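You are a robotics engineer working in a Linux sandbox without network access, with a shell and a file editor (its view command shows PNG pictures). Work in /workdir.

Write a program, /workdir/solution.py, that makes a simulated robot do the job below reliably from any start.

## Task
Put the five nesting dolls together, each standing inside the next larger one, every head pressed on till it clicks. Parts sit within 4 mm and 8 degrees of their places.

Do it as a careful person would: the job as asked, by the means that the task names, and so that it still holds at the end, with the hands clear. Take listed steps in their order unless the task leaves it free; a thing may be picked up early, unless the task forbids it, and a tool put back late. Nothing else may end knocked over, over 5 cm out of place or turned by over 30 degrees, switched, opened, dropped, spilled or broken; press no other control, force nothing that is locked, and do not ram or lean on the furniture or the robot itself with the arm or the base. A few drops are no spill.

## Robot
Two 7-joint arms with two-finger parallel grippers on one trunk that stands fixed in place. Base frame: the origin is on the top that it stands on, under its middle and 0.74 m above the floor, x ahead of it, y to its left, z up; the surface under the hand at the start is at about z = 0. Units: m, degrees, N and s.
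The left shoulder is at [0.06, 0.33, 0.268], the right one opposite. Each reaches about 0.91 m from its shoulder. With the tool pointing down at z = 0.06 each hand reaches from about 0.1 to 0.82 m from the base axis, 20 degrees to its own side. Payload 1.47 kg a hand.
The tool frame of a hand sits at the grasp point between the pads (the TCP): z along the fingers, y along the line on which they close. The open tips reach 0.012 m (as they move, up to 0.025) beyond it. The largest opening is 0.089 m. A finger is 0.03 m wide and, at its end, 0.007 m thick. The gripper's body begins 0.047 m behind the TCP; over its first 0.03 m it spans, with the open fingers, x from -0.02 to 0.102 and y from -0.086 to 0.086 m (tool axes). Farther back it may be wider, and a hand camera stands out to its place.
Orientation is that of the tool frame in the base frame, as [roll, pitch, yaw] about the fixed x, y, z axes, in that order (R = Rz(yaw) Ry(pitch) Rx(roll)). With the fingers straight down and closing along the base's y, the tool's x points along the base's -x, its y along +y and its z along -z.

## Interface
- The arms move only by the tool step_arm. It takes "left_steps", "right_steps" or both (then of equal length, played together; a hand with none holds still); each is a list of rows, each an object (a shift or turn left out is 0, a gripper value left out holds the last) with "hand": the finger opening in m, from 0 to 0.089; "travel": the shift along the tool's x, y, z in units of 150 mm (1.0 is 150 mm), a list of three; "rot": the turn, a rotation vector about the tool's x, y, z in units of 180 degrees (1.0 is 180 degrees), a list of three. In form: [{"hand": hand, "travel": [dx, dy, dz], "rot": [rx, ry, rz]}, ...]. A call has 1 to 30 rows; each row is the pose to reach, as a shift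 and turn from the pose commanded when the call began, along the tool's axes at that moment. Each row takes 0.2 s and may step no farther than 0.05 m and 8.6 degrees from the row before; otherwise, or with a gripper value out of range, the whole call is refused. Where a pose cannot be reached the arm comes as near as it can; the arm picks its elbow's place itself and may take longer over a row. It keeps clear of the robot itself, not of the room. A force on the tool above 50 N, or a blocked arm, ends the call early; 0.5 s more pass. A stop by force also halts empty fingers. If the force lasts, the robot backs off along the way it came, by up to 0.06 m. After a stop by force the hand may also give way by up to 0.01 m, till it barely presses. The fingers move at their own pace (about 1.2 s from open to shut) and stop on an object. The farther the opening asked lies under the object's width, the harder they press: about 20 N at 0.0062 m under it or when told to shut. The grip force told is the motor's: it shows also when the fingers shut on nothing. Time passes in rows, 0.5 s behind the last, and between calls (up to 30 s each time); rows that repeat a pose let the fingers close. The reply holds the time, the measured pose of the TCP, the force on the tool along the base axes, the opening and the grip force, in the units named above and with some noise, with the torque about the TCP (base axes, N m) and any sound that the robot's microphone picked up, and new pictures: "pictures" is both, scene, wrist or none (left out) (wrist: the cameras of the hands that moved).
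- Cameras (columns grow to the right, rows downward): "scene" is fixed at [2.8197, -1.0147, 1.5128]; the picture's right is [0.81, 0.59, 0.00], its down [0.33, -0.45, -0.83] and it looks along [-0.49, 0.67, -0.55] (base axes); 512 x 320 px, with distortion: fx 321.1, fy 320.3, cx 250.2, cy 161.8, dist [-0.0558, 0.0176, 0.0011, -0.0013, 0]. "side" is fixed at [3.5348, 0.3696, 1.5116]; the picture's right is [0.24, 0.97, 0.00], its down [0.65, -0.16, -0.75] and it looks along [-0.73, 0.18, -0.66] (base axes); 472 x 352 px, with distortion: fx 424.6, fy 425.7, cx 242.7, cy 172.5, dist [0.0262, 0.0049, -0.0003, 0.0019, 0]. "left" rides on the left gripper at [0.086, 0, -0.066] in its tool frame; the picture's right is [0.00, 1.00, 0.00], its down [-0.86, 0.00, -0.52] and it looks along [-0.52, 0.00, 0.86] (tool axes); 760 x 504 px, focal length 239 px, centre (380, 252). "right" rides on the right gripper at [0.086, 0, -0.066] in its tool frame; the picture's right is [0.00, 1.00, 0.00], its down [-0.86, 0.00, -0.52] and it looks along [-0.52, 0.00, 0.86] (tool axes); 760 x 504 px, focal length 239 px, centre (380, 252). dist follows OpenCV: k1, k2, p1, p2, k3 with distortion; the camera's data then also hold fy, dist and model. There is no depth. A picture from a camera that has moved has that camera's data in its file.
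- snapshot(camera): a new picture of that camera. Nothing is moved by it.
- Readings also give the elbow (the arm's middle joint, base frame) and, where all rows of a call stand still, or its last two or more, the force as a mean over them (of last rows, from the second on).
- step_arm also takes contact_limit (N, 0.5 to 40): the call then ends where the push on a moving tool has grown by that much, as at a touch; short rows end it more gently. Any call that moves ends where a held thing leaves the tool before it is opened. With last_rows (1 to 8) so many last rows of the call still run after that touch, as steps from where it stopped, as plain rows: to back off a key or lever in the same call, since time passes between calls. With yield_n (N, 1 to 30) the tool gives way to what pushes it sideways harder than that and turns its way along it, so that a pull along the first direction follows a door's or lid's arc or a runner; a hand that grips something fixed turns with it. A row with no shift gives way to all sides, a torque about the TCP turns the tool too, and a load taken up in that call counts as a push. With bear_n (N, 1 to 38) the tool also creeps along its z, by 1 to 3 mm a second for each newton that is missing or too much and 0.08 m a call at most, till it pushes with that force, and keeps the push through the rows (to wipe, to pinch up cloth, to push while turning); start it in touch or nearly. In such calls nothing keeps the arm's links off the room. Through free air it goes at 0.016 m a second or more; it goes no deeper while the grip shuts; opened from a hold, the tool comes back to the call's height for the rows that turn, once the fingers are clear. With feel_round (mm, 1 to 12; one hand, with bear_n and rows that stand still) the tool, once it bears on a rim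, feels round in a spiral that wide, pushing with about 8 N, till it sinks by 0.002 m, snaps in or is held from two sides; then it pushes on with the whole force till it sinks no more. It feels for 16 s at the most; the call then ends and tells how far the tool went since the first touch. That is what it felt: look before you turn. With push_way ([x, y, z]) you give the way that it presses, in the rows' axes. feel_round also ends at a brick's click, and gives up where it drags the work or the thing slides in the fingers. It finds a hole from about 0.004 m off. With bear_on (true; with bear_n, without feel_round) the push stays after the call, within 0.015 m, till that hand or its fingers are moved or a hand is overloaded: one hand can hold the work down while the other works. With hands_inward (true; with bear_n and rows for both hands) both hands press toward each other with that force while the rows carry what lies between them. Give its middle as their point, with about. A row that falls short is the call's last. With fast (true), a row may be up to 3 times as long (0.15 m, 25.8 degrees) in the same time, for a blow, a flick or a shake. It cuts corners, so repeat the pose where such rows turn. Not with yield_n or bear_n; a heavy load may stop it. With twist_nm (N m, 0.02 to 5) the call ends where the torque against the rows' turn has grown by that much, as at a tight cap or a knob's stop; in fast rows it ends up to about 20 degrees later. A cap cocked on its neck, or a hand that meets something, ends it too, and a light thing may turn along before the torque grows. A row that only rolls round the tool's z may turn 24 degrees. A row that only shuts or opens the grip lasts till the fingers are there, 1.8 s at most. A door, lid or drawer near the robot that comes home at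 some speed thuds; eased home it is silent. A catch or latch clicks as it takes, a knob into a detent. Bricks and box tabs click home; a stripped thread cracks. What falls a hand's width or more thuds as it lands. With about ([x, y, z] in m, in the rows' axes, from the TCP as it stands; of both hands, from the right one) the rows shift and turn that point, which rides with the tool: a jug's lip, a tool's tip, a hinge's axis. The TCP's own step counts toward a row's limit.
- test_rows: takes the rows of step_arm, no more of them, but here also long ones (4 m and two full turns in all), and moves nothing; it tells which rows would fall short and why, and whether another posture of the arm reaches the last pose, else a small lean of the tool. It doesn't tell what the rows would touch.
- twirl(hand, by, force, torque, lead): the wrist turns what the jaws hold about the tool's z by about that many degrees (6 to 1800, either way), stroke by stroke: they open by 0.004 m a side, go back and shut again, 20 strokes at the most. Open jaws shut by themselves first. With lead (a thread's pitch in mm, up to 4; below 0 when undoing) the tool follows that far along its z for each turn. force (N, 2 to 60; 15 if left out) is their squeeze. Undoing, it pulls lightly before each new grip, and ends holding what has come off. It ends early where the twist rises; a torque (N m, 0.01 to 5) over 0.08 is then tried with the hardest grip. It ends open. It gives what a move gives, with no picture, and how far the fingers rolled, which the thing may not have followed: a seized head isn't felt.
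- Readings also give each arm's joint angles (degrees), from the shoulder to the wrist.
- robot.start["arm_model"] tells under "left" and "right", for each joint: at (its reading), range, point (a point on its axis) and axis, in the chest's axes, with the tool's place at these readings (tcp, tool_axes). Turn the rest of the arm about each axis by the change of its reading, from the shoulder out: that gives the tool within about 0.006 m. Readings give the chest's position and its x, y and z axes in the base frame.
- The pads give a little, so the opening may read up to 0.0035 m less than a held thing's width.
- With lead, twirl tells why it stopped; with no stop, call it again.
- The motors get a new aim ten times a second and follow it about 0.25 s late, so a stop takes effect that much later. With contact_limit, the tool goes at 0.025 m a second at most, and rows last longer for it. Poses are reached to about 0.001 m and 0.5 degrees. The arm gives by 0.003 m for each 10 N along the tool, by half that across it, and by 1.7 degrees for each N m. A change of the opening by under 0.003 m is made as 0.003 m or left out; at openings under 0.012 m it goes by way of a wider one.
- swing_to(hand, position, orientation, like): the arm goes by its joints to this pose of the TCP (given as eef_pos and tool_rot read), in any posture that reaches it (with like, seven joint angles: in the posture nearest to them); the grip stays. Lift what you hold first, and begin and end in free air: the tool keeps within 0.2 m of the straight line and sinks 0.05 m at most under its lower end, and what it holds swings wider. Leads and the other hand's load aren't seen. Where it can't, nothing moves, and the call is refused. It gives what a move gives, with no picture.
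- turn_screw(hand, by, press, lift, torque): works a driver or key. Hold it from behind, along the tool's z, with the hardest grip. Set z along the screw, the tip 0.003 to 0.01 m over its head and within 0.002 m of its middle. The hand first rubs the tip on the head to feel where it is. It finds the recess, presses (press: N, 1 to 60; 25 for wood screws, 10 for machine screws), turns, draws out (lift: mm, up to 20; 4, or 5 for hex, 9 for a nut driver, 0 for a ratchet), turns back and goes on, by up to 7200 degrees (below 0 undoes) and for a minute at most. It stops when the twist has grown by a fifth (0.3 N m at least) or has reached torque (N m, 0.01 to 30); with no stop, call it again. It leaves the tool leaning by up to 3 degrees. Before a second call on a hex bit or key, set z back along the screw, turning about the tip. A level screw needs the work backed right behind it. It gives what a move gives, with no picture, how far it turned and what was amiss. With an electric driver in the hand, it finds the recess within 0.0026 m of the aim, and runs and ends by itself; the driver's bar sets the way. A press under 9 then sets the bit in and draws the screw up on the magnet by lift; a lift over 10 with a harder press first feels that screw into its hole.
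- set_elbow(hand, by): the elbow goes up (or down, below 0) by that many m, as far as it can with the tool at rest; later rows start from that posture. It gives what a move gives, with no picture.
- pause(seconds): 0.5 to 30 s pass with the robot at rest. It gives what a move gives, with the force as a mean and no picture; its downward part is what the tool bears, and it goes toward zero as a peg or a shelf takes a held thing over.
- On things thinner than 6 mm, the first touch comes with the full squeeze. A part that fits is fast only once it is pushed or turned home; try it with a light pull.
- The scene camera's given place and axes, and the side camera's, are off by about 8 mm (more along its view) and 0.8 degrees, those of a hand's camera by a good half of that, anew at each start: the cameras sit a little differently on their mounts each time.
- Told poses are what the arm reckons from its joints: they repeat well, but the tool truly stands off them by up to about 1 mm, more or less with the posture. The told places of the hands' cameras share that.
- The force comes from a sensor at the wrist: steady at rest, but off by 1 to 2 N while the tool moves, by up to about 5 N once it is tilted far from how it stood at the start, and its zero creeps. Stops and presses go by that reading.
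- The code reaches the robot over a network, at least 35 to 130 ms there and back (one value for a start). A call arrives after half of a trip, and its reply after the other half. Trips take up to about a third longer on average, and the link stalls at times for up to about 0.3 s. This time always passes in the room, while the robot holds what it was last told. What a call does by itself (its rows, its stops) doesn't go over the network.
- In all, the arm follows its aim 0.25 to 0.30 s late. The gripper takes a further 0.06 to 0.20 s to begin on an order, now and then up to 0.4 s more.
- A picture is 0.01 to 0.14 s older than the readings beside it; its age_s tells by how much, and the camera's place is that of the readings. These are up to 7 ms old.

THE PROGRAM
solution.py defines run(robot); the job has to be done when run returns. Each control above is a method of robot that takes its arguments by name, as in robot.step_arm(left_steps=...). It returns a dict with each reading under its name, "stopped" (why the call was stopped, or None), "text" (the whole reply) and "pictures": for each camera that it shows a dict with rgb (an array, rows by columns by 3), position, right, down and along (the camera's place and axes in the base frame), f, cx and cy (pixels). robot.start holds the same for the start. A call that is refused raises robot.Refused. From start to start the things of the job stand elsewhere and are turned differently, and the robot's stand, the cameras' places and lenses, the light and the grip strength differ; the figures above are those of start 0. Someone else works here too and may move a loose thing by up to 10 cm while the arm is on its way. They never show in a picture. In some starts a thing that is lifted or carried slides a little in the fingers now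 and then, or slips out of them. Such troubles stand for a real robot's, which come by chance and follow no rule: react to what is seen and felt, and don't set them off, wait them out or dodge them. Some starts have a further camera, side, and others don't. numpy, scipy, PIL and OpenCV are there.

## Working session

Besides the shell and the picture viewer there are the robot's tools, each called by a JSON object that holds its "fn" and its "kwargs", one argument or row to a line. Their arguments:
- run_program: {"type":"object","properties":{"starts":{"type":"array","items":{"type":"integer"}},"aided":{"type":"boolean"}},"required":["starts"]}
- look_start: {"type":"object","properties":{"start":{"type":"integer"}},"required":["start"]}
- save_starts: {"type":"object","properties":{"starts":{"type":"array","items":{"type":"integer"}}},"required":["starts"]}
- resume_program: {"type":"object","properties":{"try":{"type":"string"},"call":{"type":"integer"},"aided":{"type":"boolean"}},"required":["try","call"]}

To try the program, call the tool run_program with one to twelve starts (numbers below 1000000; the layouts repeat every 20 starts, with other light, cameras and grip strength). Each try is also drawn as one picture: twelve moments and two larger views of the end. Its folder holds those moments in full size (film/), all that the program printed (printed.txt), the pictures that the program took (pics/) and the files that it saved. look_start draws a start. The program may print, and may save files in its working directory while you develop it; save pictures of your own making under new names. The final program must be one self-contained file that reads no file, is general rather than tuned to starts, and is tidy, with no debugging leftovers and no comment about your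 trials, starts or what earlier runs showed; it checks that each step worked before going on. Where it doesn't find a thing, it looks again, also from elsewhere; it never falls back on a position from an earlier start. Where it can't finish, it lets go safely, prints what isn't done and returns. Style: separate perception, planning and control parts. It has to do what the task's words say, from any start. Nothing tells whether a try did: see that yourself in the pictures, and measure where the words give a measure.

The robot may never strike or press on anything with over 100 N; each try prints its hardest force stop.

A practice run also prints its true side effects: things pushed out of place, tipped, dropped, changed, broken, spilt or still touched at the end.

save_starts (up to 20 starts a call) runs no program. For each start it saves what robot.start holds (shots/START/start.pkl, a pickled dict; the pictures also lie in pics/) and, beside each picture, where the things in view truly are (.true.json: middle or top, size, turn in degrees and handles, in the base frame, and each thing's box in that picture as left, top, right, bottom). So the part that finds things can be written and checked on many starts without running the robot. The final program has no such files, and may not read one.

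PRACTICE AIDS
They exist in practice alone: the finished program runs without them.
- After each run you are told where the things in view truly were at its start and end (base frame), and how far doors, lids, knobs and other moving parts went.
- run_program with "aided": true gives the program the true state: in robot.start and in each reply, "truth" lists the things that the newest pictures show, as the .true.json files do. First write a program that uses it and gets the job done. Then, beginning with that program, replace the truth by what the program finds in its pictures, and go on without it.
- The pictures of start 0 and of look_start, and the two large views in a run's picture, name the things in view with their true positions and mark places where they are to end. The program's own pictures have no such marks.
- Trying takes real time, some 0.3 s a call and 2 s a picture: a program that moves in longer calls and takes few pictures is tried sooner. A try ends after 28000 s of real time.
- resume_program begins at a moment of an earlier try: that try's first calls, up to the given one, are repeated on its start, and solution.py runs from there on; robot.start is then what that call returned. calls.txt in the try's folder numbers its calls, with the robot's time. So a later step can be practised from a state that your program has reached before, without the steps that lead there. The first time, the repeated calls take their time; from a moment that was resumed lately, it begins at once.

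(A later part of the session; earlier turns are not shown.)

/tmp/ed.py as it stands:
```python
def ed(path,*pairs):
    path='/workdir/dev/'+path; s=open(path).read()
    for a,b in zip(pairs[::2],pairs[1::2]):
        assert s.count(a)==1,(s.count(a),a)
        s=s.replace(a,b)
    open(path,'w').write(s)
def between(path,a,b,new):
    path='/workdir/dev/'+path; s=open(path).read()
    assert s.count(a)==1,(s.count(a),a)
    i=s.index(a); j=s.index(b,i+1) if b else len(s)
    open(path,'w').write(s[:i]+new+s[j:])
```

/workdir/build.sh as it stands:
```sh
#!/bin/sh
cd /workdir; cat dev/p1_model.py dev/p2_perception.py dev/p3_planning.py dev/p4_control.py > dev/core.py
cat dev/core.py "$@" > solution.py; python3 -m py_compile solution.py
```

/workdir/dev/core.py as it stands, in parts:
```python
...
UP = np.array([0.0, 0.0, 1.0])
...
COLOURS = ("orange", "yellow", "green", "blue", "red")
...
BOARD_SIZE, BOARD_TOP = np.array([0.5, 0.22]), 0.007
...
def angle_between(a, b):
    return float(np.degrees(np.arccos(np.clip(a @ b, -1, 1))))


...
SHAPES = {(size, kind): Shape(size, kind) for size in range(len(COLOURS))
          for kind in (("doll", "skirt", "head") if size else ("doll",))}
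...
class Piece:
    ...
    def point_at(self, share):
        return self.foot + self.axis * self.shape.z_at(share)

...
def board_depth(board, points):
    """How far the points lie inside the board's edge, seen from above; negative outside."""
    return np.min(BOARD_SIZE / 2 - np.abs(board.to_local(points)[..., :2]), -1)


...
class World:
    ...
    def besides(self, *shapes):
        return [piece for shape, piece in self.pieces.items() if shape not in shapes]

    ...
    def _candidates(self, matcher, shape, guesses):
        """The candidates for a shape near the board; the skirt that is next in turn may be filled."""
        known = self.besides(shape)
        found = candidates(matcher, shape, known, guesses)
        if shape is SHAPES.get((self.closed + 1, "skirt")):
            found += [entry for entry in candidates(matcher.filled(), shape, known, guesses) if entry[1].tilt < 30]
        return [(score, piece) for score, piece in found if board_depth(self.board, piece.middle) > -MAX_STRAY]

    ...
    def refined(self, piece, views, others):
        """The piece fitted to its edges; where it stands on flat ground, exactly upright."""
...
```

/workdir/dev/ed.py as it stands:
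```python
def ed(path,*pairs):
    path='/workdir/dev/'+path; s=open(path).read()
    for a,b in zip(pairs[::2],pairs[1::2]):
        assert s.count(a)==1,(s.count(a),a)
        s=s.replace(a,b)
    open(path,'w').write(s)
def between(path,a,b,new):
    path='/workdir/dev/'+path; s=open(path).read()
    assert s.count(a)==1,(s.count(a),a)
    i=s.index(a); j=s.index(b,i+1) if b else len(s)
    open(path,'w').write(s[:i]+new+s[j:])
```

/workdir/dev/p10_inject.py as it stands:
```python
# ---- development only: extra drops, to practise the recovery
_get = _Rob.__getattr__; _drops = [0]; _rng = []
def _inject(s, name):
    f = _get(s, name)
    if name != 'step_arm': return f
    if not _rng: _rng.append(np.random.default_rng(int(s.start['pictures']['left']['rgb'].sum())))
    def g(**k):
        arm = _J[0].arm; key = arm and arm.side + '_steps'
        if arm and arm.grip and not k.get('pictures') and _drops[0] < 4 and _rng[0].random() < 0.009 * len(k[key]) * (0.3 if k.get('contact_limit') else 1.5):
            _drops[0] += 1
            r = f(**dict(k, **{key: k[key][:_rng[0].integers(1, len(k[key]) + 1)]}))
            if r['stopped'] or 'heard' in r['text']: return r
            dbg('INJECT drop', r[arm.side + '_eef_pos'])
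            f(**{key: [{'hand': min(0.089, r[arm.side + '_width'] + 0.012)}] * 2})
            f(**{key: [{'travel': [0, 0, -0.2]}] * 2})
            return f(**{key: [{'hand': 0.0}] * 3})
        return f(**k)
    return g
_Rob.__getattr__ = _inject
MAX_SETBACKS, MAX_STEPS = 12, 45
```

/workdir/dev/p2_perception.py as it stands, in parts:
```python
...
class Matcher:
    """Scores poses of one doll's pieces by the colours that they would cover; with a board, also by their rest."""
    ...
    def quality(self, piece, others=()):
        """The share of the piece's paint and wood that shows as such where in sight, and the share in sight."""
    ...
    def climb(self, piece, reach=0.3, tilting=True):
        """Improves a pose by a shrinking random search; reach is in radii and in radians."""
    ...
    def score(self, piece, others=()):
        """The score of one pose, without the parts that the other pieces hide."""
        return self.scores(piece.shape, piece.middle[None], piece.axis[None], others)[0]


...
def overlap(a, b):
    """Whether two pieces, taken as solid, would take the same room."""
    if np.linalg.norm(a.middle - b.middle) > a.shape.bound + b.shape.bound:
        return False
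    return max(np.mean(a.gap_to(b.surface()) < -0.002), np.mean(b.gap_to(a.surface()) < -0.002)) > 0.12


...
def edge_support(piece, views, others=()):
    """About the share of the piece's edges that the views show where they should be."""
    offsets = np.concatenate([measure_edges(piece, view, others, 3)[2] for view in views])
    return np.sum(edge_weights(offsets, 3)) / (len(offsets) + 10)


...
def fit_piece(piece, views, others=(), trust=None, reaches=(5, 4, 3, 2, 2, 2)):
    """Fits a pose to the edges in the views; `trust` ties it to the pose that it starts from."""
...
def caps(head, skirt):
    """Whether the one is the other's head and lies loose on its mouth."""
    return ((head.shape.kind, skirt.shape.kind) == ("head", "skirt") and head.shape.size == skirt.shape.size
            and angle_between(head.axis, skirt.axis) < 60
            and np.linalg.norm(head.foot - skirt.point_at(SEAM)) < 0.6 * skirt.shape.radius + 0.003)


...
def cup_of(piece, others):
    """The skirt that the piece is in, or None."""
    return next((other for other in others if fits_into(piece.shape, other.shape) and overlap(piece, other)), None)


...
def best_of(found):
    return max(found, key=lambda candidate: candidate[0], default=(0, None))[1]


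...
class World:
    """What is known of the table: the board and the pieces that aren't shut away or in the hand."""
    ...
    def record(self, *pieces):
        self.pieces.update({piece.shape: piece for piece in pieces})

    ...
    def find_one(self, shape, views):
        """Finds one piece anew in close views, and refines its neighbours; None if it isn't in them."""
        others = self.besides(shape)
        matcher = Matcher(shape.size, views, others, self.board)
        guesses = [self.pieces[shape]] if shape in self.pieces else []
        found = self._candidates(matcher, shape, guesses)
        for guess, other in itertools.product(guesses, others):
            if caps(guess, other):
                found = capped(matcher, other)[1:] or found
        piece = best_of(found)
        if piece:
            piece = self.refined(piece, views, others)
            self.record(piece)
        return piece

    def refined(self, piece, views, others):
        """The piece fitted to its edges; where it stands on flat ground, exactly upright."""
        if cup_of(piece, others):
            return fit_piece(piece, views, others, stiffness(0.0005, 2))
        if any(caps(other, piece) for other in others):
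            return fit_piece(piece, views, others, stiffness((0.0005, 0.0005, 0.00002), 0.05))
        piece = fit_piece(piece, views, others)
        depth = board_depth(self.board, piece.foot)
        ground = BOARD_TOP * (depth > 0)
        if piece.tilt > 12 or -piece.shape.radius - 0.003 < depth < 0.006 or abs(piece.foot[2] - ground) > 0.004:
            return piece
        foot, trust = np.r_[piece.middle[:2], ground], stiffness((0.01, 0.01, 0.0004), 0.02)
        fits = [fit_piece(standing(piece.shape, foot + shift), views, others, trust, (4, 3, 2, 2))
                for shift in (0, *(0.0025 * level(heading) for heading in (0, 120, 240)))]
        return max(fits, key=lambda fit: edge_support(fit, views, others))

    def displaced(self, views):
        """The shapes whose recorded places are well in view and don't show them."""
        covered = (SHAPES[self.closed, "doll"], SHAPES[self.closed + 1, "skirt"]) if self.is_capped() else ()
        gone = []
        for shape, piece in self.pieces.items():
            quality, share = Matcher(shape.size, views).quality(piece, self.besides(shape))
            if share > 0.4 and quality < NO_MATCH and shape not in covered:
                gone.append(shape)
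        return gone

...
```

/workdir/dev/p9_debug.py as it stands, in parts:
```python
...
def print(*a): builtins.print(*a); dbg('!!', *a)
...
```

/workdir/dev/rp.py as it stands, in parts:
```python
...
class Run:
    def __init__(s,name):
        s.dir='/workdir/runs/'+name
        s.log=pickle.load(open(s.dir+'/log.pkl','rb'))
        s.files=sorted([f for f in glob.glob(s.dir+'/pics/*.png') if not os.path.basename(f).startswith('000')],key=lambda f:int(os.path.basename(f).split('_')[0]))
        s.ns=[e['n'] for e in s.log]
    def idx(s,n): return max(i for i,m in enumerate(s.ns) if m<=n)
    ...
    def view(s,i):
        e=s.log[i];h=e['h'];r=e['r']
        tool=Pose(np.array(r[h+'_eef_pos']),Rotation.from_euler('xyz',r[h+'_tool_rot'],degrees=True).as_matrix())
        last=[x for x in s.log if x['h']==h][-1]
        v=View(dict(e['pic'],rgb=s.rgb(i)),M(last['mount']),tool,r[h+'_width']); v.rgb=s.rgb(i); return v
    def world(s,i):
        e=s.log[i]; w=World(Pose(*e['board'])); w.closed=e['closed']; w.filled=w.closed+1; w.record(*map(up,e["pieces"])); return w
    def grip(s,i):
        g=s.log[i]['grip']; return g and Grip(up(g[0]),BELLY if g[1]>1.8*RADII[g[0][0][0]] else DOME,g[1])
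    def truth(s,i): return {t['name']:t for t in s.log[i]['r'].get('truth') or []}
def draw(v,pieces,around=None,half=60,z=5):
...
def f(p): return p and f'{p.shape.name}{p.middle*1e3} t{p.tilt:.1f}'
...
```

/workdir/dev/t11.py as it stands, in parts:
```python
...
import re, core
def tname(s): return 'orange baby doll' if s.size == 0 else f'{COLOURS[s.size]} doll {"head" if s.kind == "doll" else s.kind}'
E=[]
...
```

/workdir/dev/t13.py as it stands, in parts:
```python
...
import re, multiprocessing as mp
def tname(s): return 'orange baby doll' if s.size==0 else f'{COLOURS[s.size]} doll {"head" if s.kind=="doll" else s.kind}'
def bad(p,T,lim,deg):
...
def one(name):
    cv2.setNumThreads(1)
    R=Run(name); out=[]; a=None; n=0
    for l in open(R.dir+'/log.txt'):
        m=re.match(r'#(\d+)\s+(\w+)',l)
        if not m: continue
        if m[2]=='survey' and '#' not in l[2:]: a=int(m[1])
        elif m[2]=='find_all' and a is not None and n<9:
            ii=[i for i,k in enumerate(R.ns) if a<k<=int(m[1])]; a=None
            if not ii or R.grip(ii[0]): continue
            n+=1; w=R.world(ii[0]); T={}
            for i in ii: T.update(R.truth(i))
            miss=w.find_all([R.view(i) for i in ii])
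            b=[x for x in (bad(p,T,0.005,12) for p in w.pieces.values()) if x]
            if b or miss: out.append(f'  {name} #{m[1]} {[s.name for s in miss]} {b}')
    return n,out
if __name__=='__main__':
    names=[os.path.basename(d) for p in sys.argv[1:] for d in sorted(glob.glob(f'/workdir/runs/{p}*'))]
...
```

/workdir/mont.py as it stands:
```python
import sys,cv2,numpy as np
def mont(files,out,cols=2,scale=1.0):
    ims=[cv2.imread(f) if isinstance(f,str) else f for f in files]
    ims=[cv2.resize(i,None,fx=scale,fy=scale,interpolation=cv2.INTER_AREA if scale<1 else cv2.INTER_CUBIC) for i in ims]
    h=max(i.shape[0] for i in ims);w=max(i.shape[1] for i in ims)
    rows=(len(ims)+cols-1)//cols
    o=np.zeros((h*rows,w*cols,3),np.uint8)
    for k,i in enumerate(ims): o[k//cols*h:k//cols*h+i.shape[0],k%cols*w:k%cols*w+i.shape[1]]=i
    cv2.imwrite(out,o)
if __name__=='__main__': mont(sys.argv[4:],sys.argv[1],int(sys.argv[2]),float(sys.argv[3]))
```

```bash
cd /workdir && cat dev/t13.py; cat > /tmp/x.py <<'EOF'
from ed import ed
ed('p2_perception.py', '''        piece = fit_piece(piece, views, others)
        depth = board_depth(self.board, piece.foot)
''', '''        piece = fit_piece(piece, views, others)
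        if 45 < piece.tilt < 135:
            return self._right_way_round(piece, views, others)
        depth = board_depth(self.board, piece.foot)
''', '''    def displaced(self, views):
''', '''    def _right_way_round(self, piece, views, others):
        """A lying piece as it is or end for end, whichever its colours and its edges bear out better."""
        matcher = Matcher(piece.shape.size, views, others, self.board)
        turned = fit_piece(matcher.climb(replace(piece, axis=-piece.axis)), views, others)
        return max(piece, turned, key=lambda fit: matcher.score(fit) * edge_support(fit, views, others))

    def displaced(self, views):
''')
EOF
./py /tmp/x.py; ./build.sh; cat > dev/t17.py <<'EOF'
"""Lying pieces: error of find_one with and without the end-for-end check."""
from rp import *
import re
from multiprocessing import Pool
def tname(s): return 'orange baby doll' if s.size == 0 else f'{COLOURS[s.size]} doll {"head" if s.kind == "doll" else s.kind}'
def one(name):
    out=[]
    try: r=Run(name)
    except Exception: return out
    for l in open(r.dir+'/log.txt'):
        m=re.match(r'#(\d+) +find_one -> (\w+) (\w+)\[.* T(\d+)',l)
        if not m or not 45<int(m[4])<135: continue
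        S=SHAPES[COLOURS.index(m[2]),m[3]]; i=r.idx(int(m[1]))
        try: w=r.world(i); views=[r.view(i-1),r.view(i)]; t=r.truth(i)[tname(S)]
        except Exception: continue
        info=[]; orig=World._right_way_round
        def spy(s,p,v,o):
            q=orig(s,p,v,o); mt=Matcher(S.size,v,o,s.board); tt=fit_piece(mt.climb(replace(p,axis=-p.axis)),v,o)
            info.append((p,mt.score(tt)/mt.score(p),edge_support(p,v,o),edge_support(tt,v,o),angle_between(p.axis,tt.axis))); return q
        World._right_way_round=spy; q=w.find_one(S,views); World._right_way_round=orig
        e=lambda p: np.linalg.norm((p.point_at(0.71) if S.kind=='doll' and S.size else p.middle)-t['centre'])*1e3
        if not info: out.append(f'{name} {m[1]} {S.name} NOT LYING {f(q)} T{m[4]} {q and e(q)}'); continue
        p,a,b,c,d=info[0]
        out.append(f'{name} {m[1]} {S.name} score ratio {a:.2f} edges {b:.2f} {c:.2f} ang {d:.0f} err {e(p):.1f} {e(q):.1f} dt {p.tilt-t["tilt"]:.0f} {q.tilt-t["tilt"]:.0f}'+(' CHANGED' if p is not q else '')+(' CLOSE' if 0.7<a*c/b<1.4 and d>30 else ''))
    return out
if __name__=='__main__':
    names=[os.path.basename(d) for pre in sys.argv[1:] for d in sorted(glob.glob(f'/workdir/runs/{pre}*')) if os.path.exists(d+'/log.pkl')]
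    with Pool(2) as P:
        for o in P.imap(one,names):
            for l in o: print(l,flush=True)
EOF
time ./py dev/t17.py 013 015 016 017 02 03 > /tmp/t17.txt; wc -l /tmp/t17.txt; grep "CHANGED\|CLOSE\|NOT" /tmp/t17.txt; awk '$15>2.5' /tmp/t17.txt
```

```text
"""Regression: every survey and every close inspection of the logged runs, against the truth."""
from rp import *
import re, multiprocessing as mp
def tname(s): return 'orange baby doll' if s.size==0 else f'{COLOURS[s.size]} doll {"head" if s.kind=="doll" else s.kind}'
def bad(p,T,lim,deg):
    t=T.get(tname(p.shape))
    if not t: return None
    m=p.point_at(.71) if p.shape.kind=='doll' and p.shape.size else p.middle
    if np.linalg.norm(m-t['centre'])>lim or abs(p.tilt-t['tilt'])>deg: return f'{f(p)} err{(m-t["centre"])*1e3} T{t["tilt"]}'
def one(name):
    cv2.setNumThreads(1)
    R=Run(name); out=[]; a=None; n=0
    for l in open(R.dir+'/log.txt'):
        m=re.match(r'#(\d+)\s+(\w+)',l)
        if not m: continue
        if m[2]=='survey' and '#' not in l[2:]: a=int(m[1])
        elif m[2]=='find_all' and a is not None and n<9:
            ii=[i for i,k in enumerate(R.ns) if a<k<=int(m[1])]; a=None
            if not ii or R.grip(ii[0]): continue
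            n+=1; w=R.world(ii[0]); T={}
            for i in ii: T.update(R.truth(i))
            miss=w.find_all([R.view(i) for i in ii])
            b=[x for x in (bad(p,T,0.005,12) for p in w.pieces.values()) if x]
            if b or miss: out.append(f'  {name} #{m[1]} {[s.name for s in miss]} {b}')
    return n,out
if __name__=='__main__':
    names=[os.path.basename(d) for p in sys.argv[1:] for d in sorted(glob.glob(f'/workdir/runs/{p}*'))]
    with mp.Pool(2) as P: res=P.map(one,names,1)
    print(sum(n for n,_ in res),'surveys')
    for _,o in res:
        for l in o: print(re.sub(' +',' ',l)[:260])
110 /tmp/t17.txt
015_start61 279 yellow head score ratio 0.94 edges 0.29 0.33 ang 98 err 3.0 8.7 dt 6 10 CHANGED CLOSE
017_start77 80 orange doll NOT LYING orange doll[ 250.3 -133.5   38.3] t77.2 T76 0.9121339676736959
017_start77 88 orange doll NOT LYING orange doll[ 250.1 -133.1   36.9] t79.6 T76 1.4136426925749241
017_start80 152 yellow head NOT LYING yellow head[419.2 -13.4  37.8] t44.7 T57 4.827435315859048
031_start80 81 yellow head NOT LYING yellow head[521.5 -57.2  23.8] t153.8 T108 105.92705665189882
031_start80 112 yellow head NOT LYING yellow head[503.4 -56.8  21.7] t174.7 T107 107.74943417200318
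032_start807277 177 yellow doll score ratio 1.13 edges 0.21 0.67 ang 160 err 21.6 0.7 dt -12 2 CHANGED
032_start807277 214 yellow doll score ratio 1.09 edges 0.23 0.65 ang 156 err 21.8 1.2 dt -15 1 CHANGED
015_start61 279 yellow head score ratio 0.94 edges 0.29 0.33 ang 98 err 3.0 8.7 dt 6 10 CHANGED CLOSE
031_start80 44 yellow head score ratio 0.63 edges 0.59 0.26 ang 142 err 42.2 42.2 dt -0 -0
real	0m28.677s
user	0m55.703s
sys	0m0.520s
```

```bash
cd /workdir && cat > /tmp/x.py <<'EOF'
from ed import ed
ed('p2_perception.py', '''        """A lying piece as it is or end for end, whichever its colours and its edges bear out better."""
''', '''        """A lying piece as it is, or end for end if its colours and its edges bear that out clearly better."""
''', '''        return max(piece, turned, key=lambda fit: matcher.score(fit) * edge_support(fit, views, others))
''', '''        merit, turned_merit = (matcher.score(fit) * edge_support(fit, views, others) for fit in (piece, turned))
        return turned if turned_merit > 1.3 * abs(merit) else piece
''')
EOF
./py /tmp/x.py; ./build.sh; awk 'length>120' solution.py; ./py dev/t17.py 01 02 032 > /tmp/t17.txt; wc -l /tmp/t17.txt; grep "CHANGED\|CLOSE\|NOT" /tmp/t17.txt; echo; awk '$9<0.45' /tmp/t17.txt; time ./py dev/t13.py 017 028 029 032 > /tmp/t13_new.txt; wc -l /tmp/t13_new.txt; grep -v "orange doll\[[^]]*\] t1[2-9]" /tmp/t13_new.txt | cut -c1-200
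```

```text
125 /tmp/t17.txt
012_start48 44 orange doll NOT LYING orange doll[260.  -69.9  22.1] t0.0 T90 7.984186636062583
015_start61 279 yellow head score ratio 0.94 edges 0.29 0.33 ang 98 err 3.0 3.0 dt 6 6 CLOSE
017_start77 80 orange doll NOT LYING orange doll[ 250.3 -133.5   38.3] t77.2 T76 0.9121339676736959
017_start77 88 orange doll NOT LYING orange doll[ 250.1 -133.1   36.9] t79.6 T76 1.4136426925749241
017_start80 152 yellow head NOT LYING yellow head[419.2 -13.4  37.8] t44.7 T57 4.827435315859048
032_start807277 177 yellow doll score ratio 1.13 edges 0.21 0.67 ang 160 err 21.6 0.7 dt -12 2 CHANGED
032_start807277 214 yellow doll score ratio 1.09 edges 0.23 0.65 ang 156 err 21.8 1.2 dt -15 1 CHANGED

012_start48 44 orange doll NOT LYING orange doll[260.  -69.9  22.1] t0.0 T90 7.984186636062583
015_start61 251 yellow head score ratio 0.88 edges 0.42 0.31 ang 113 err 0.7 0.7 dt 4 4
015_start61 279 yellow head score ratio 0.94 edges 0.29 0.33 ang 98 err 3.0 3.0 dt 6 6 CLOSE
017_start80 152 yellow head NOT LYING yellow head[419.2 -13.4  37.8] t44.7 T57 4.827435315859048
032_start807277 177 yellow doll score ratio 1.13 edges 0.21 0.67 ang 160 err 21.6 0.7 dt -12 2 CHANGED
032_start807277 214 yellow doll score ratio 1.09 edges 0.23 0.65 ang 156 err 21.8 1.2 dt -15 1 CHANGED
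5 /tmp/t13_new.txt
105 surveys
 017_start80 #213 [] ['yellow doll[166.9 170.7 29.1] t5.9 err[-6. 4.2 -9.9] T22']
 017_start84 #256 [] ['green head[279.3 249.4 51.4] t12.1 err[ 0.3 -5.6 1.4] T0']
 017_start85 #188 [] ['green head[669.4 184.3 46.5] t29.7 err[ 0.4 2.3 -4.5] T32']
real	3m20.261s
user	6m33.568s
sys	0m2.088s
```

```bash
cd /workdir && ./lg 012_start48 30 70 | head -30; cat > dev/e1.py <<'EOF'
from rp import *
r=Run('012_start48')
S=SHAPES[0,'doll']; i=r.idx(44)
w=r.world(i); views=[r.view(i-1),r.view(i)]
others=w.besides(S); m=Matcher(0,views,others,w.board)
print(f(w.pieces[S]), r.truth(i-1)['orange baby doll'], r.truth(i)['orange baby doll'])
found=sorted(w._candidates(m,S,[w.pieces[S]] if S in w.pieces else []),key=lambda c:-c[0])
for s,p in found[:8]:
    q=w.refined(p,views,others)
    print(round(s),f(p),p.axis*10,'->',f(q),round(m.score(q)),round(edge_support(q,views,others),2))
q=w.find_one(S,views)
mont([draw(v,[q],q.middle,half=40,z=4) for v in views],'/workdir/v/a.png',2)
EOF
./py dev/e1.py
```

```text
#36 find_one -> yellow skirt[490.7 -199.8 19.1] t0.0 (err[-0.3 -1.8 -0.9] T0)
#38 inspect orange doll
#44 find_one -> orange doll[259. -70.4 21.5] t0.0 (err[4. 0.6 5.5] T90)
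#50 find_one -> orange doll[255.9 -71.8 16.1] t87.3 (err[0.9 -0.8 0.1] T90)
#50 relocate orange doll
#50 use right
#50 inspect orange doll
 test: right hand would fall short: row 5 (row 5: joint 7 at its end (1 is at the shoulder); short by 0.02 m and 0.0 degrees; another posture of the arm reaches the last pose)
 test: right hand would fall short: row 5 (row 5: joint 7 at its end (1 is at the shoulder); short by 0.025 m and 0.0 degrees; another posture of the arm reaches the last pose)
 test: right hand would fall short: row 3, 4 (row 3: the arm would meet the robot's body; short by 0.012 m and 10.0 degrees; another posture of the arm reaches the last pose)
#55 pick orange doll[255.9 -71.8 16.1] t87.3 (err[0.9 -0.8 0.1] T90) grip(p30 foot[-2.9 0. 31.1]) <[247.4 -76.4 34.6] h28 l57>
#62 put_down []#22
#66 check_load -> grip(p30 foot[-0.5 1.2 30.7]) orange doll[257.7 -63. 35.5] t10.2 (err[1.7 1. 0.5] T13)
#68 release
#70 use right
#70 inspect yellow skirt
orange doll[315.1  -4.3  22.2] t0.0 {'name': 'orange baby doll', 'centre': [0.255, -0.071, 0.016], 'size': [0.018, 0.018, 0.03], 'yaw': 116.0, 'tilt': 90, 'foot_top_z': [0.005, 0.027]} {'name': 'orange baby doll', 'centre': [0.255, -0.071, 0.016], 'size': [0.018, 0.018, 0.03], 'yaw': 116.0, 'tilt': 90, 'foot_top_z': [0.005, 0.027]}
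435 orange doll[258.8 -70.7  20.2] t0.0 [ 0.  0. 10.] -> orange doll[260.  -69.9  22.1] t0.0 392 0.35
411 orange doll[257.8 -71.3  18.8] t1.1 [ 0.1 -0.2 10. ] -> orange doll[259.2 -70.3  21.9] t0.0 390 0.35
404 orange doll[254.1 -72.3  14.4] t81.1 [6.1 7.7 1.5] -> orange doll[255.4 -72.   16.5] t91.1 342 0.65
384 orange doll[253.5 -72.7  13.6] t82.0 [6.2 7.7 1.4] -> orange doll[255.4 -72.   16.5] t91.1 342 0.65
362 orange doll[255.6 -73.2  13.6] t77.1 [9.2 3.2 2.2] -> orange doll[255.4 -72.   16.5] t91.1 343 0.66
```

View /workdir/v/a.png

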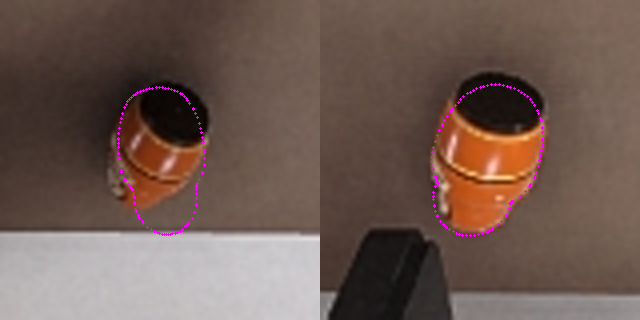

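```bash
cd /workdir && cat > /tmp/x.py <<'EOF'
from ed import ed
ed('p2_perception.py', '''        if 45 < piece.tilt < 135:
            return self._right_way_round(piece, views, others)
''', '', '''    def _right_way_round(self, piece, views, others):
        """A lying piece as it is, or end for end if its colours and its edges bear that out clearly better."""
        matcher = Matcher(piece.shape.size, views, others, self.board)
        turned = fit_piece(matcher.climb(replace(piece, axis=-piece.axis)), views, others)
        merit, turned_merit = (matcher.score(fit) * edge_support(fit, views, others) for fit in (piece, turned))
        return turned if turned_merit > 1.3 * abs(merit) else piece

''', '', '''            piece = self.refined(piece, views, others)
            self.record(piece)
        return piece
''', '''            piece = self.refined(piece, views, others)
            if not cup_of(piece, others) and not any(caps(piece, other) or caps(other, piece) for other in others):
                piece = self._right_way_up(piece, found, matcher)
            self.record(piece)
        return piece

    def _right_way_up(self, piece, found, matcher):
        """The piece as it is, or turned quite another way if its edges bear that out clearly better."""
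        views, others = matcher.views, self.besides(piece.shape)

        def merit(fit):
            return edge_support(fit, views, others) * matcher.quality(fit, others)[0]

        rivals = [best_of((score, other) for score, other in found
                          if angle_between(other.axis, piece.axis) > 45 and overlap(other, piece))]
        if piece.tilt > 45:
            rivals.append(matcher.climb(replace(piece, axis=-piece.axis)))
        fits = [self.refined(rival, views, others) for rival in rivals if rival]
        return best_of([(1.4 * merit(piece), piece)] + [(merit(fit), fit) for fit in fits])
''')
EOF
./py /tmp/x.py; ./build.sh; awk 'length>120' solution.py; cat > dev/t17.py <<'EOF'
"""All close inspections: effect of the rival-pose check."""
from rp import *
import re, core
from multiprocessing import Pool
def tname(s): return 'orange baby doll' if s.size == 0 else f'{COLOURS[s.size]} doll {"head" if s.kind == "doll" else s.kind}'
def one(name):
    out=[]; cv2.setNumThreads(1)
    try: r=Run(name)
    except Exception: return out
    for l in open(r.dir+'/log.txt'):
        m=re.match(r'#(\d+) +find_one -> (\w+) (\w+)\[.* T(\d+)',l)
        if not m: continue
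        S=SHAPES[COLOURS.index(m[2]),m[3]]; i=r.idx(int(m[1]))
        try:
            if r.grip(i): continue
            w=r.world(i); views=[r.view(i-1),r.view(i)]; t=r.truth(i)[tname(S)]
        except Exception: continue
        if S in w.pieces and cup_of(w.pieces[S],w.besides(S)): continue
        info=[]; orig=World._right_way_up; ob=core.best_of
        def spy(s,p,fo,mt):
            last=[]
            def b(x): x=list(x); last[:]=x; return ob(x)
            core.best_of=b; q=orig(s,p,fo,mt); core.best_of=ob; info.append(last); return q
        World._right_way_up=spy; q=w.find_one(S,views); World._right_way_up=orig
        e=lambda p: np.linalg.norm((p.point_at(0.71) if S.kind=='doll' and S.size else p.middle)-t['centre'])*1e3
        if not info: continue
        a,p=info[0][0]; a/=1.4; c=max([x for x,_ in info[0][1:]],default=0)
        out.append(f'{name} {m[1]} {S.name} merit {a:.2f} ratio {c/a:.2f} err {e(p):.1f} {e(q):.1f} T{t["tilt"]} dt {p.tilt-t["tilt"]:.0f} {q.tilt-t["tilt"]:.0f}'+(' CHANGED' if p is not q else ''))
    return out
if __name__=='__main__':
    names=[os.path.basename(d) for pre in sys.argv[1:] for d in sorted(glob.glob(f'/workdir/runs/{pre}*')) if os.path.exists(d+'/log.pkl')]
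    with Pool(2) as P:
        for o in P.imap(one,names):
            for l in o: print(l,flush=True)
EOF
time timeout 570 ./py dev/t17.py 032 012 028 029 017 016 > /tmp/t17.txt; wc -l /tmp/t17.txt; tail -1 /tmp/t17.txt; awk '$8>1.05 || $11>3.5' /tmp/t17.txt
```

```text
1124 /tmp/t17.txt
016_start78 549 red doll merit 0.31 ratio 0.24 err 1.2 1.2 T0 dt 0 0
032_start807277 177 yellow doll merit 0.18 ratio 3.67 err 21.6 0.7 T87 dt -12 2 CHANGED
032_start807277 214 yellow doll merit 0.20 ratio 3.14 err 21.8 1.2 T86 dt -15 1 CHANGED
012_start48 44 orange doll merit 0.20 ratio 1.08 err 8.0 8.0 T90 dt -90 -90
real	5m54.841s
user	11m29.758s
sys	0m2.672s
```

```bash
cd /workdir && sort -k8,8gr /tmp/t17.txt | head -8; cat > /tmp/x.py <<'EOF'
from ed import ed
ed('p2_perception.py', '''
        def merit(fit):
            return edge_support(fit, views, others) * matcher.quality(fit, others)[0]

''', '', '''        fits = [self.refined(rival, views, others) for rival in rivals if rival]
        return best_of([(1.4 * merit(piece), piece)] + [(merit(fit), fit) for fit in fits])
''', '''        fits = [piece] + [self.refined(rival, views, others) for rival in rivals if rival]
        return best_of((edge_support(fit, views, others) * (1.4 if fit is piece else 1), fit) for fit in fits)
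''')
EOF
./py /tmp/x.py; ./build.sh; time timeout 570 ./py dev/t17.py 032 012 028 029 017 016 015 > /tmp/t17.txt; wc -l /tmp/t17.txt; tail -1 /tmp/t17.txt; sort -k8,8gr /tmp/t17.txt | head -14; awk '$11>3.5' /tmp/t17.txt
```

```text
032_start807277 177 yellow doll merit 0.18 ratio 3.67 err 21.6 0.7 T87 dt -12 2 CHANGED
032_start807277 214 yellow doll merit 0.20 ratio 3.14 err 21.8 1.2 T86 dt -15 1 CHANGED
012_start48 44 orange doll merit 0.20 ratio 1.08 err 8.0 8.0 T90 dt -90 -90
016_start75 101 yellow head merit 0.33 ratio 0.67 err 0.5 0.5 T0 dt 0 0
032_start442802 77 yellow head merit 0.39 ratio 0.67 err 0.1 0.1 T0 dt 0 0
029_start80 117 yellow head merit 0.36 ratio 0.65 err 0.3 0.3 T0 dt 0 0
028_start80 103 yellow head merit 0.37 ratio 0.62 err 0.5 0.5 T0 dt 0 0
016_start69 193 yellow head merit 0.45 ratio 0.58 err 1.1 1.1 T0 dt 0 0
1260 /tmp/t17.txt
015_start69 281 blue head merit 0.50 ratio 0.19 err 1.2 1.2 T0 dt 0 0
032_start807277 177 yellow doll merit 0.21 ratio 3.27 err 21.6 0.7 T87 dt -12 2 CHANGED
032_start807277 214 yellow doll merit 0.23 ratio 2.85 err 21.8 1.2 T86 dt -15 1 CHANGED
012_start48 44 orange doll merit 0.35 ratio 1.05 err 8.0 8.0 T90 dt -90 -90
015_start63 139 yellow head merit 0.45 ratio 0.75 err 0.7 0.7 T0 dt 0 0
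032_start442802 77 yellow head merit 0.50 ratio 0.71 err 0.1 0.1 T0 dt 0 0
032_start997807 92 orange doll merit 0.48 ratio 0.71 err 1.1 1.1 T90 dt -3 -3
016_start75 101 yellow head merit 0.44 ratio 0.70 err 0.5 0.5 T0 dt 0 0
016_start61 272 green doll merit 0.41 ratio 0.69 err 0.3 0.3 T0 dt 0 0
029_start80 117 yellow head merit 0.47 ratio 0.68 err 0.3 0.3 T0 dt 0 0
015_start57 44 orange doll merit 0.49 ratio 0.65 err 0.5 0.5 T0 dt 0 0
015_start61 637 green doll merit 0.43 ratio 0.65 err 1.3 1.3 T0 dt 0 0
028_start80 103 yellow head merit 0.49 ratio 0.64 err 0.5 0.5 T0 dt 0 0
012_start55 292 blue doll merit 0.45 ratio 0.63 err 0.6 0.6 T0 dt 0 0
016_start69 45 orange doll merit 0.54 ratio 0.63 err 1.1 1.1 T0 dt 0 0
012_start48 44 orange doll merit 0.35 ratio 1.05 err 8.0 8.0 T90 dt -90 -90
015_start61 375 yellow head merit 0.26 ratio 0.49 err 36.9 36.9 T0 dt 168 168
real	7m4.012s
user	13m57.033s
sys	0m3.004s
```

```bash
cd /workdir && cat > /tmp/x.py <<'EOF'
from ed import ed
ed('p2_perception.py', '''        rivals = [best_of((score, other) for score, other in found
                          if angle_between(other.axis, piece.axis) > 45 and overlap(other, piece))]
''', '''        rivals = [best_of((score, other) for score, other in found if angle_between(other.axis, piece.axis) > 45
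                          and np.linalg.norm(other.middle - piece.middle) < piece.shape.bound)]
''')
EOF
./py /tmp/x.py; ./build.sh; awk 'length>120' solution.py; ./lg 015_start61 340 390 | cut -c1-150; time timeout 570 ./py dev/t17.py 032 012 028 029 013 > /tmp/t17.txt; wc -l /tmp/t17.txt; tail -1 /tmp/t17.txt; sort -k8,8gr /tmp/t17.txt | head -8; awk '$11>3.5' /tmp/t17.txt
```

```text
#343 press_on yellow skirt
INJECT drop [0.3962, -0.1229, 0.0893]
!! Looking again: the yellow head slipped out of the fingers.
#349 recover
#354 survey
#363 find_all -> missing []#0 board <[392.3 -116.3 7. ] h135 l0>
 yellow skirt[395.5 -121.5 16.5] t0.0 (err[-10.5 34.5 -3.5] T0)
 yellow head[398.4 -124. 28.6] t14.1 (err[2.4 -1. 7.6] T0)
 orange doll[395.5 -121.5 22.9] t0.0 (err[-9.5 34.5 -3.1] T0)
#363 use right
#363 inspect yellow head
#369 find_one -> yellow head[404.8 -159.2 16.1] t164.6 (err[8.8 -36.2 -4.9] T0)
 displaced [orange doll]#1
#369 find_one -> orange doll[405.1 235.5 12. ] t109.8 (err[0.1 391.5 -14. ] T0)
#375 find_one -> yellow head[405.3 -158.3 15.3] t168.1 (err[9.3 -35.3 -5.7] T0)
#375 relocate yellow head
#375 use right
#375 inspect yellow head
#375 use left
921 /tmp/t17.txt
013_start65 526 red doll merit 0.42 ratio 0.32 err 1.5 1.5 T0 dt 0 0
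032_start807277 177 yellow doll merit 0.21 ratio 3.27 err 21.6 0.7 T87 dt -12 2 CHANGED
032_start807277 214 yellow doll merit 0.23 ratio 2.85 err 21.8 1.2 T86 dt -15 1 CHANGED
013_start65 77 yellow head merit 0.24 ratio 1.54 err 62.8 64.9 T0 dt 67 7 CHANGED
012_start48 44 orange doll merit 0.35 ratio 1.05 err 8.0 8.0 T90 dt -90 -90
032_start442802 77 yellow head merit 0.50 ratio 0.71 err 0.1 0.1 T0 dt 0 0
032_start997807 92 orange doll merit 0.48 ratio 0.71 err 1.1 1.1 T90 dt -3 -3
013_start62 76 yellow head merit 0.46 ratio 0.70 err 0.7 0.7 T0 dt 0 0
013_start65 470 blue doll merit 0.45 ratio 0.68 err 0.8 0.8 T0 dt 0 0
012_start48 44 orange doll merit 0.35 ratio 1.05 err 8.0 8.0 T90 dt -90 -90
013_start65 77 yellow head merit 0.24 ratio 1.54 err 62.8 64.9 T0 dt 67 7 CHANGED
real	5m30.187s
user	10m48.874s
sys	0m2.382s
```

```bash
cd /workdir && ./lg 013_start65 68 100 | cut -c1-150; cat > dev/e1.py <<'EOF'
from rp import *
r=Run('012_start48')
S=SHAPES[0,'doll']; i=r.idx(44)
w=r.world(i); views=[r.view(i-1),r.view(i)]
others=w.besides(S); m=Matcher(0,views,others,w.board)
found=sorted(w._candidates(m,S,[w.pieces[S]] if S in w.pieces else []),key=lambda c:-c[0])
for s,p in found[:8]:
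    q=w.refined(p,views,others)
    print(round(s),f(p),p.axis*10,'->',f(q),round(m.score(q)),round(edge_support(q,views,others),2))
print(f(w.find_one(S,views)))
EOF
./py dev/e1.py; grep -n -A14 "def _right_way_up" solution.py
```

```text
#69 find_one -> yellow skirt[292.3 -51.1 19.4] t0.0 (err[0.3 0.9 -0.6] T0)
#69 find_one -> orange doll[291.8 -50.5 26.6] t1.1 (err[-0.2 1.5 0.6] T0)
#71 inspect yellow head
#77 find_one -> yellow head[414.9 101.1 14.5] t66.9 (err[-51.1 -35.9 -6.5] T0)
#77 relocate yellow head
#77 use left
#77 inspect yellow head
#79 pick yellow head[414.9 101.1 14.5] t66.9 (err[-51.1 -35.9 -6.5] T0) grip(p40 foot[-6.9 0. 34.7]) <[423.8 99.2 36.9] h-12 l27>
!! Looking again: things have moved round the yellow head.
#84 recover
#85 survey
#94 find_all -> missing []#0 board <[379.6 31.2 7. ] h45 l0>
#94 use left
#94 inspect yellow skirt
#100 find_one -> yellow skirt[292.2 -51.6 19.9] t0.0 (err[0.2 0.4 -0.1] T0)
#100 find_one -> orange doll[290.7 -50.5 27. ] t5.3 (err[-1.3 1.5 1. ] T0)
435 orange doll[258.8 -70.7  20.2] t0.0 [ 0.  0. 10.] -> orange doll[260.  -69.9  22.1] t0.0 392 0.35
411 orange doll[257.8 -71.3  18.8] t1.1 [ 0.1 -0.2 10. ] -> orange doll[259.2 -70.3  21.9] t0.0 390 0.35
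404 orange doll[254.1 -72.3  14.4] t81.1 [6.1 7.7 1.5] -> orange doll[255.9 -70.6  14.9] t78.9 370 0.37
384 orange doll[253.5 -72.7  13.6] t82.0 [6.2 7.7 1.4] -> orange doll[256.2 -70.4  14.9] t80.2 382 0.38
362 orange doll[255.6 -73.2  13.6] t77.1 [9.2 3.2 2.2] -> orange doll[259.4 -71.   15.4] t87.5 325 0.39
orange doll[260.  -69.9  22.1] t0.0
995:    def _right_way_up(self, piece, found, matcher):
996-        """The piece as it is, or turned quite another way if its edges bear that out clearly better."""
997-        views, others = matcher.views, self.besides(piece.shape)
998-        rivals = [best_of((score, other) for score, other in found if angle_between(other.axis, piece.axis) > 45
999-                          and np.linalg.norm(other.middle - piece.middle) < piece.shape.bound)]
1000-        if piece.tilt > 45:
1001-            rivals.append(matcher.climb(replace(piece, axis=-piece.axis)))
1002-        fits = [piece] + [self.refined(rival, views, others) for rival in rivals if rival]
1003-        return best_of((edge_support(fit, views, others) * (1.4 if fit is piece else 1), fit) for fit in fits)
1004-
1005-    def refined(self, piece, views, others):
1006-        """The piece fitted to its edges; where it stands on flat ground, exactly upright."""
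1007-        if cup_of(piece, others):
1008-            return fit_piece(piece, views, others, stiffness(0.0005, 2))
1009-        if any(caps(other, piece) for other in others):
```

```bash
cd /workdir && cat >> dev/e1.py <<'EOF'
for s,p in found[2:5]:
    q=w.refined(p,views,others)
    for st in (p,q):
        for reaches in ((9,9,7,7,5,4,3,2,2),(12,12,9,9,7,7,5,4,3,2,2),(5,5,5,5,5,4,3,2,2)):
            z=fit_piece(st,views,others,reaches=reaches); print(len(reaches),reaches[0],f(z),round(edge_support(z,views,others),2))
    for sh in (0.0025,):
        z=fit_piece(replace(p,middle=p.middle+UP*(BOARD_TOP-p.lowest)),views,others); print('ground',f(z),round(edge_support(z,views,others),2))
EOF
./py dev/e1.py | tail -21
```

```text
9 9 orange doll[256.6 -70.3  15.2] t80.4 0.39
11 12 orange doll[251.4 -74.3  15.6] t39.3 0.35
9 5 orange doll[257.3 -69.9  15.8] t80.4 0.39
9 9 orange doll[258.3 -69.5  16.8] t78.5 0.39
11 12 orange doll[262.3 -68.6  16.2] t94.6 0.36
9 5 orange doll[258.1 -69.6  16.5] t79.0 0.39
ground orange doll[252.6 -72.6  14.6] t70.6 0.32
9 9 orange doll[257.3 -69.9  15.8] t80.3 0.38
11 12 orange doll[251.2 -74.5  15.3] t38.9 0.36
9 5 orange doll[257.4 -69.9  15.9] t80.2 0.39
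9 9 orange doll[258.7 -69.4  17.1] t78.2 0.38
11 12 orange doll[262.2 -68.7  16.1] t95.5 0.36
9 5 orange doll[258.3 -69.5  16.7] t79.0 0.38
ground orange doll[251.9 -73.4  14. ] t71.4 0.33
9 9 orange doll[261.7 -69.1  16.5] t91.1 0.39
11 12 orange doll[257.4 -72.7  15.8] t73.8 0.39
9 5 orange doll[261.4 -69.3  16.5] t89.9 0.41
9 9 orange doll[262.2 -68.8  16.1] t95.0 0.36
11 12 orange doll[262.2 -68.8  16.1] t95.1 0.36
9 5 orange doll[262.  -68.9  16.5] t92.8 0.38
ground orange doll[255.9 -73.8  14.9] t71.3 0.38
```

```bash
cd /workdir && ./build.sh && cp solution.py dev/final_v5.py && ./build.sh dev/p9_debug.py dev/p10_inject.py
```

```text
(no output)
```

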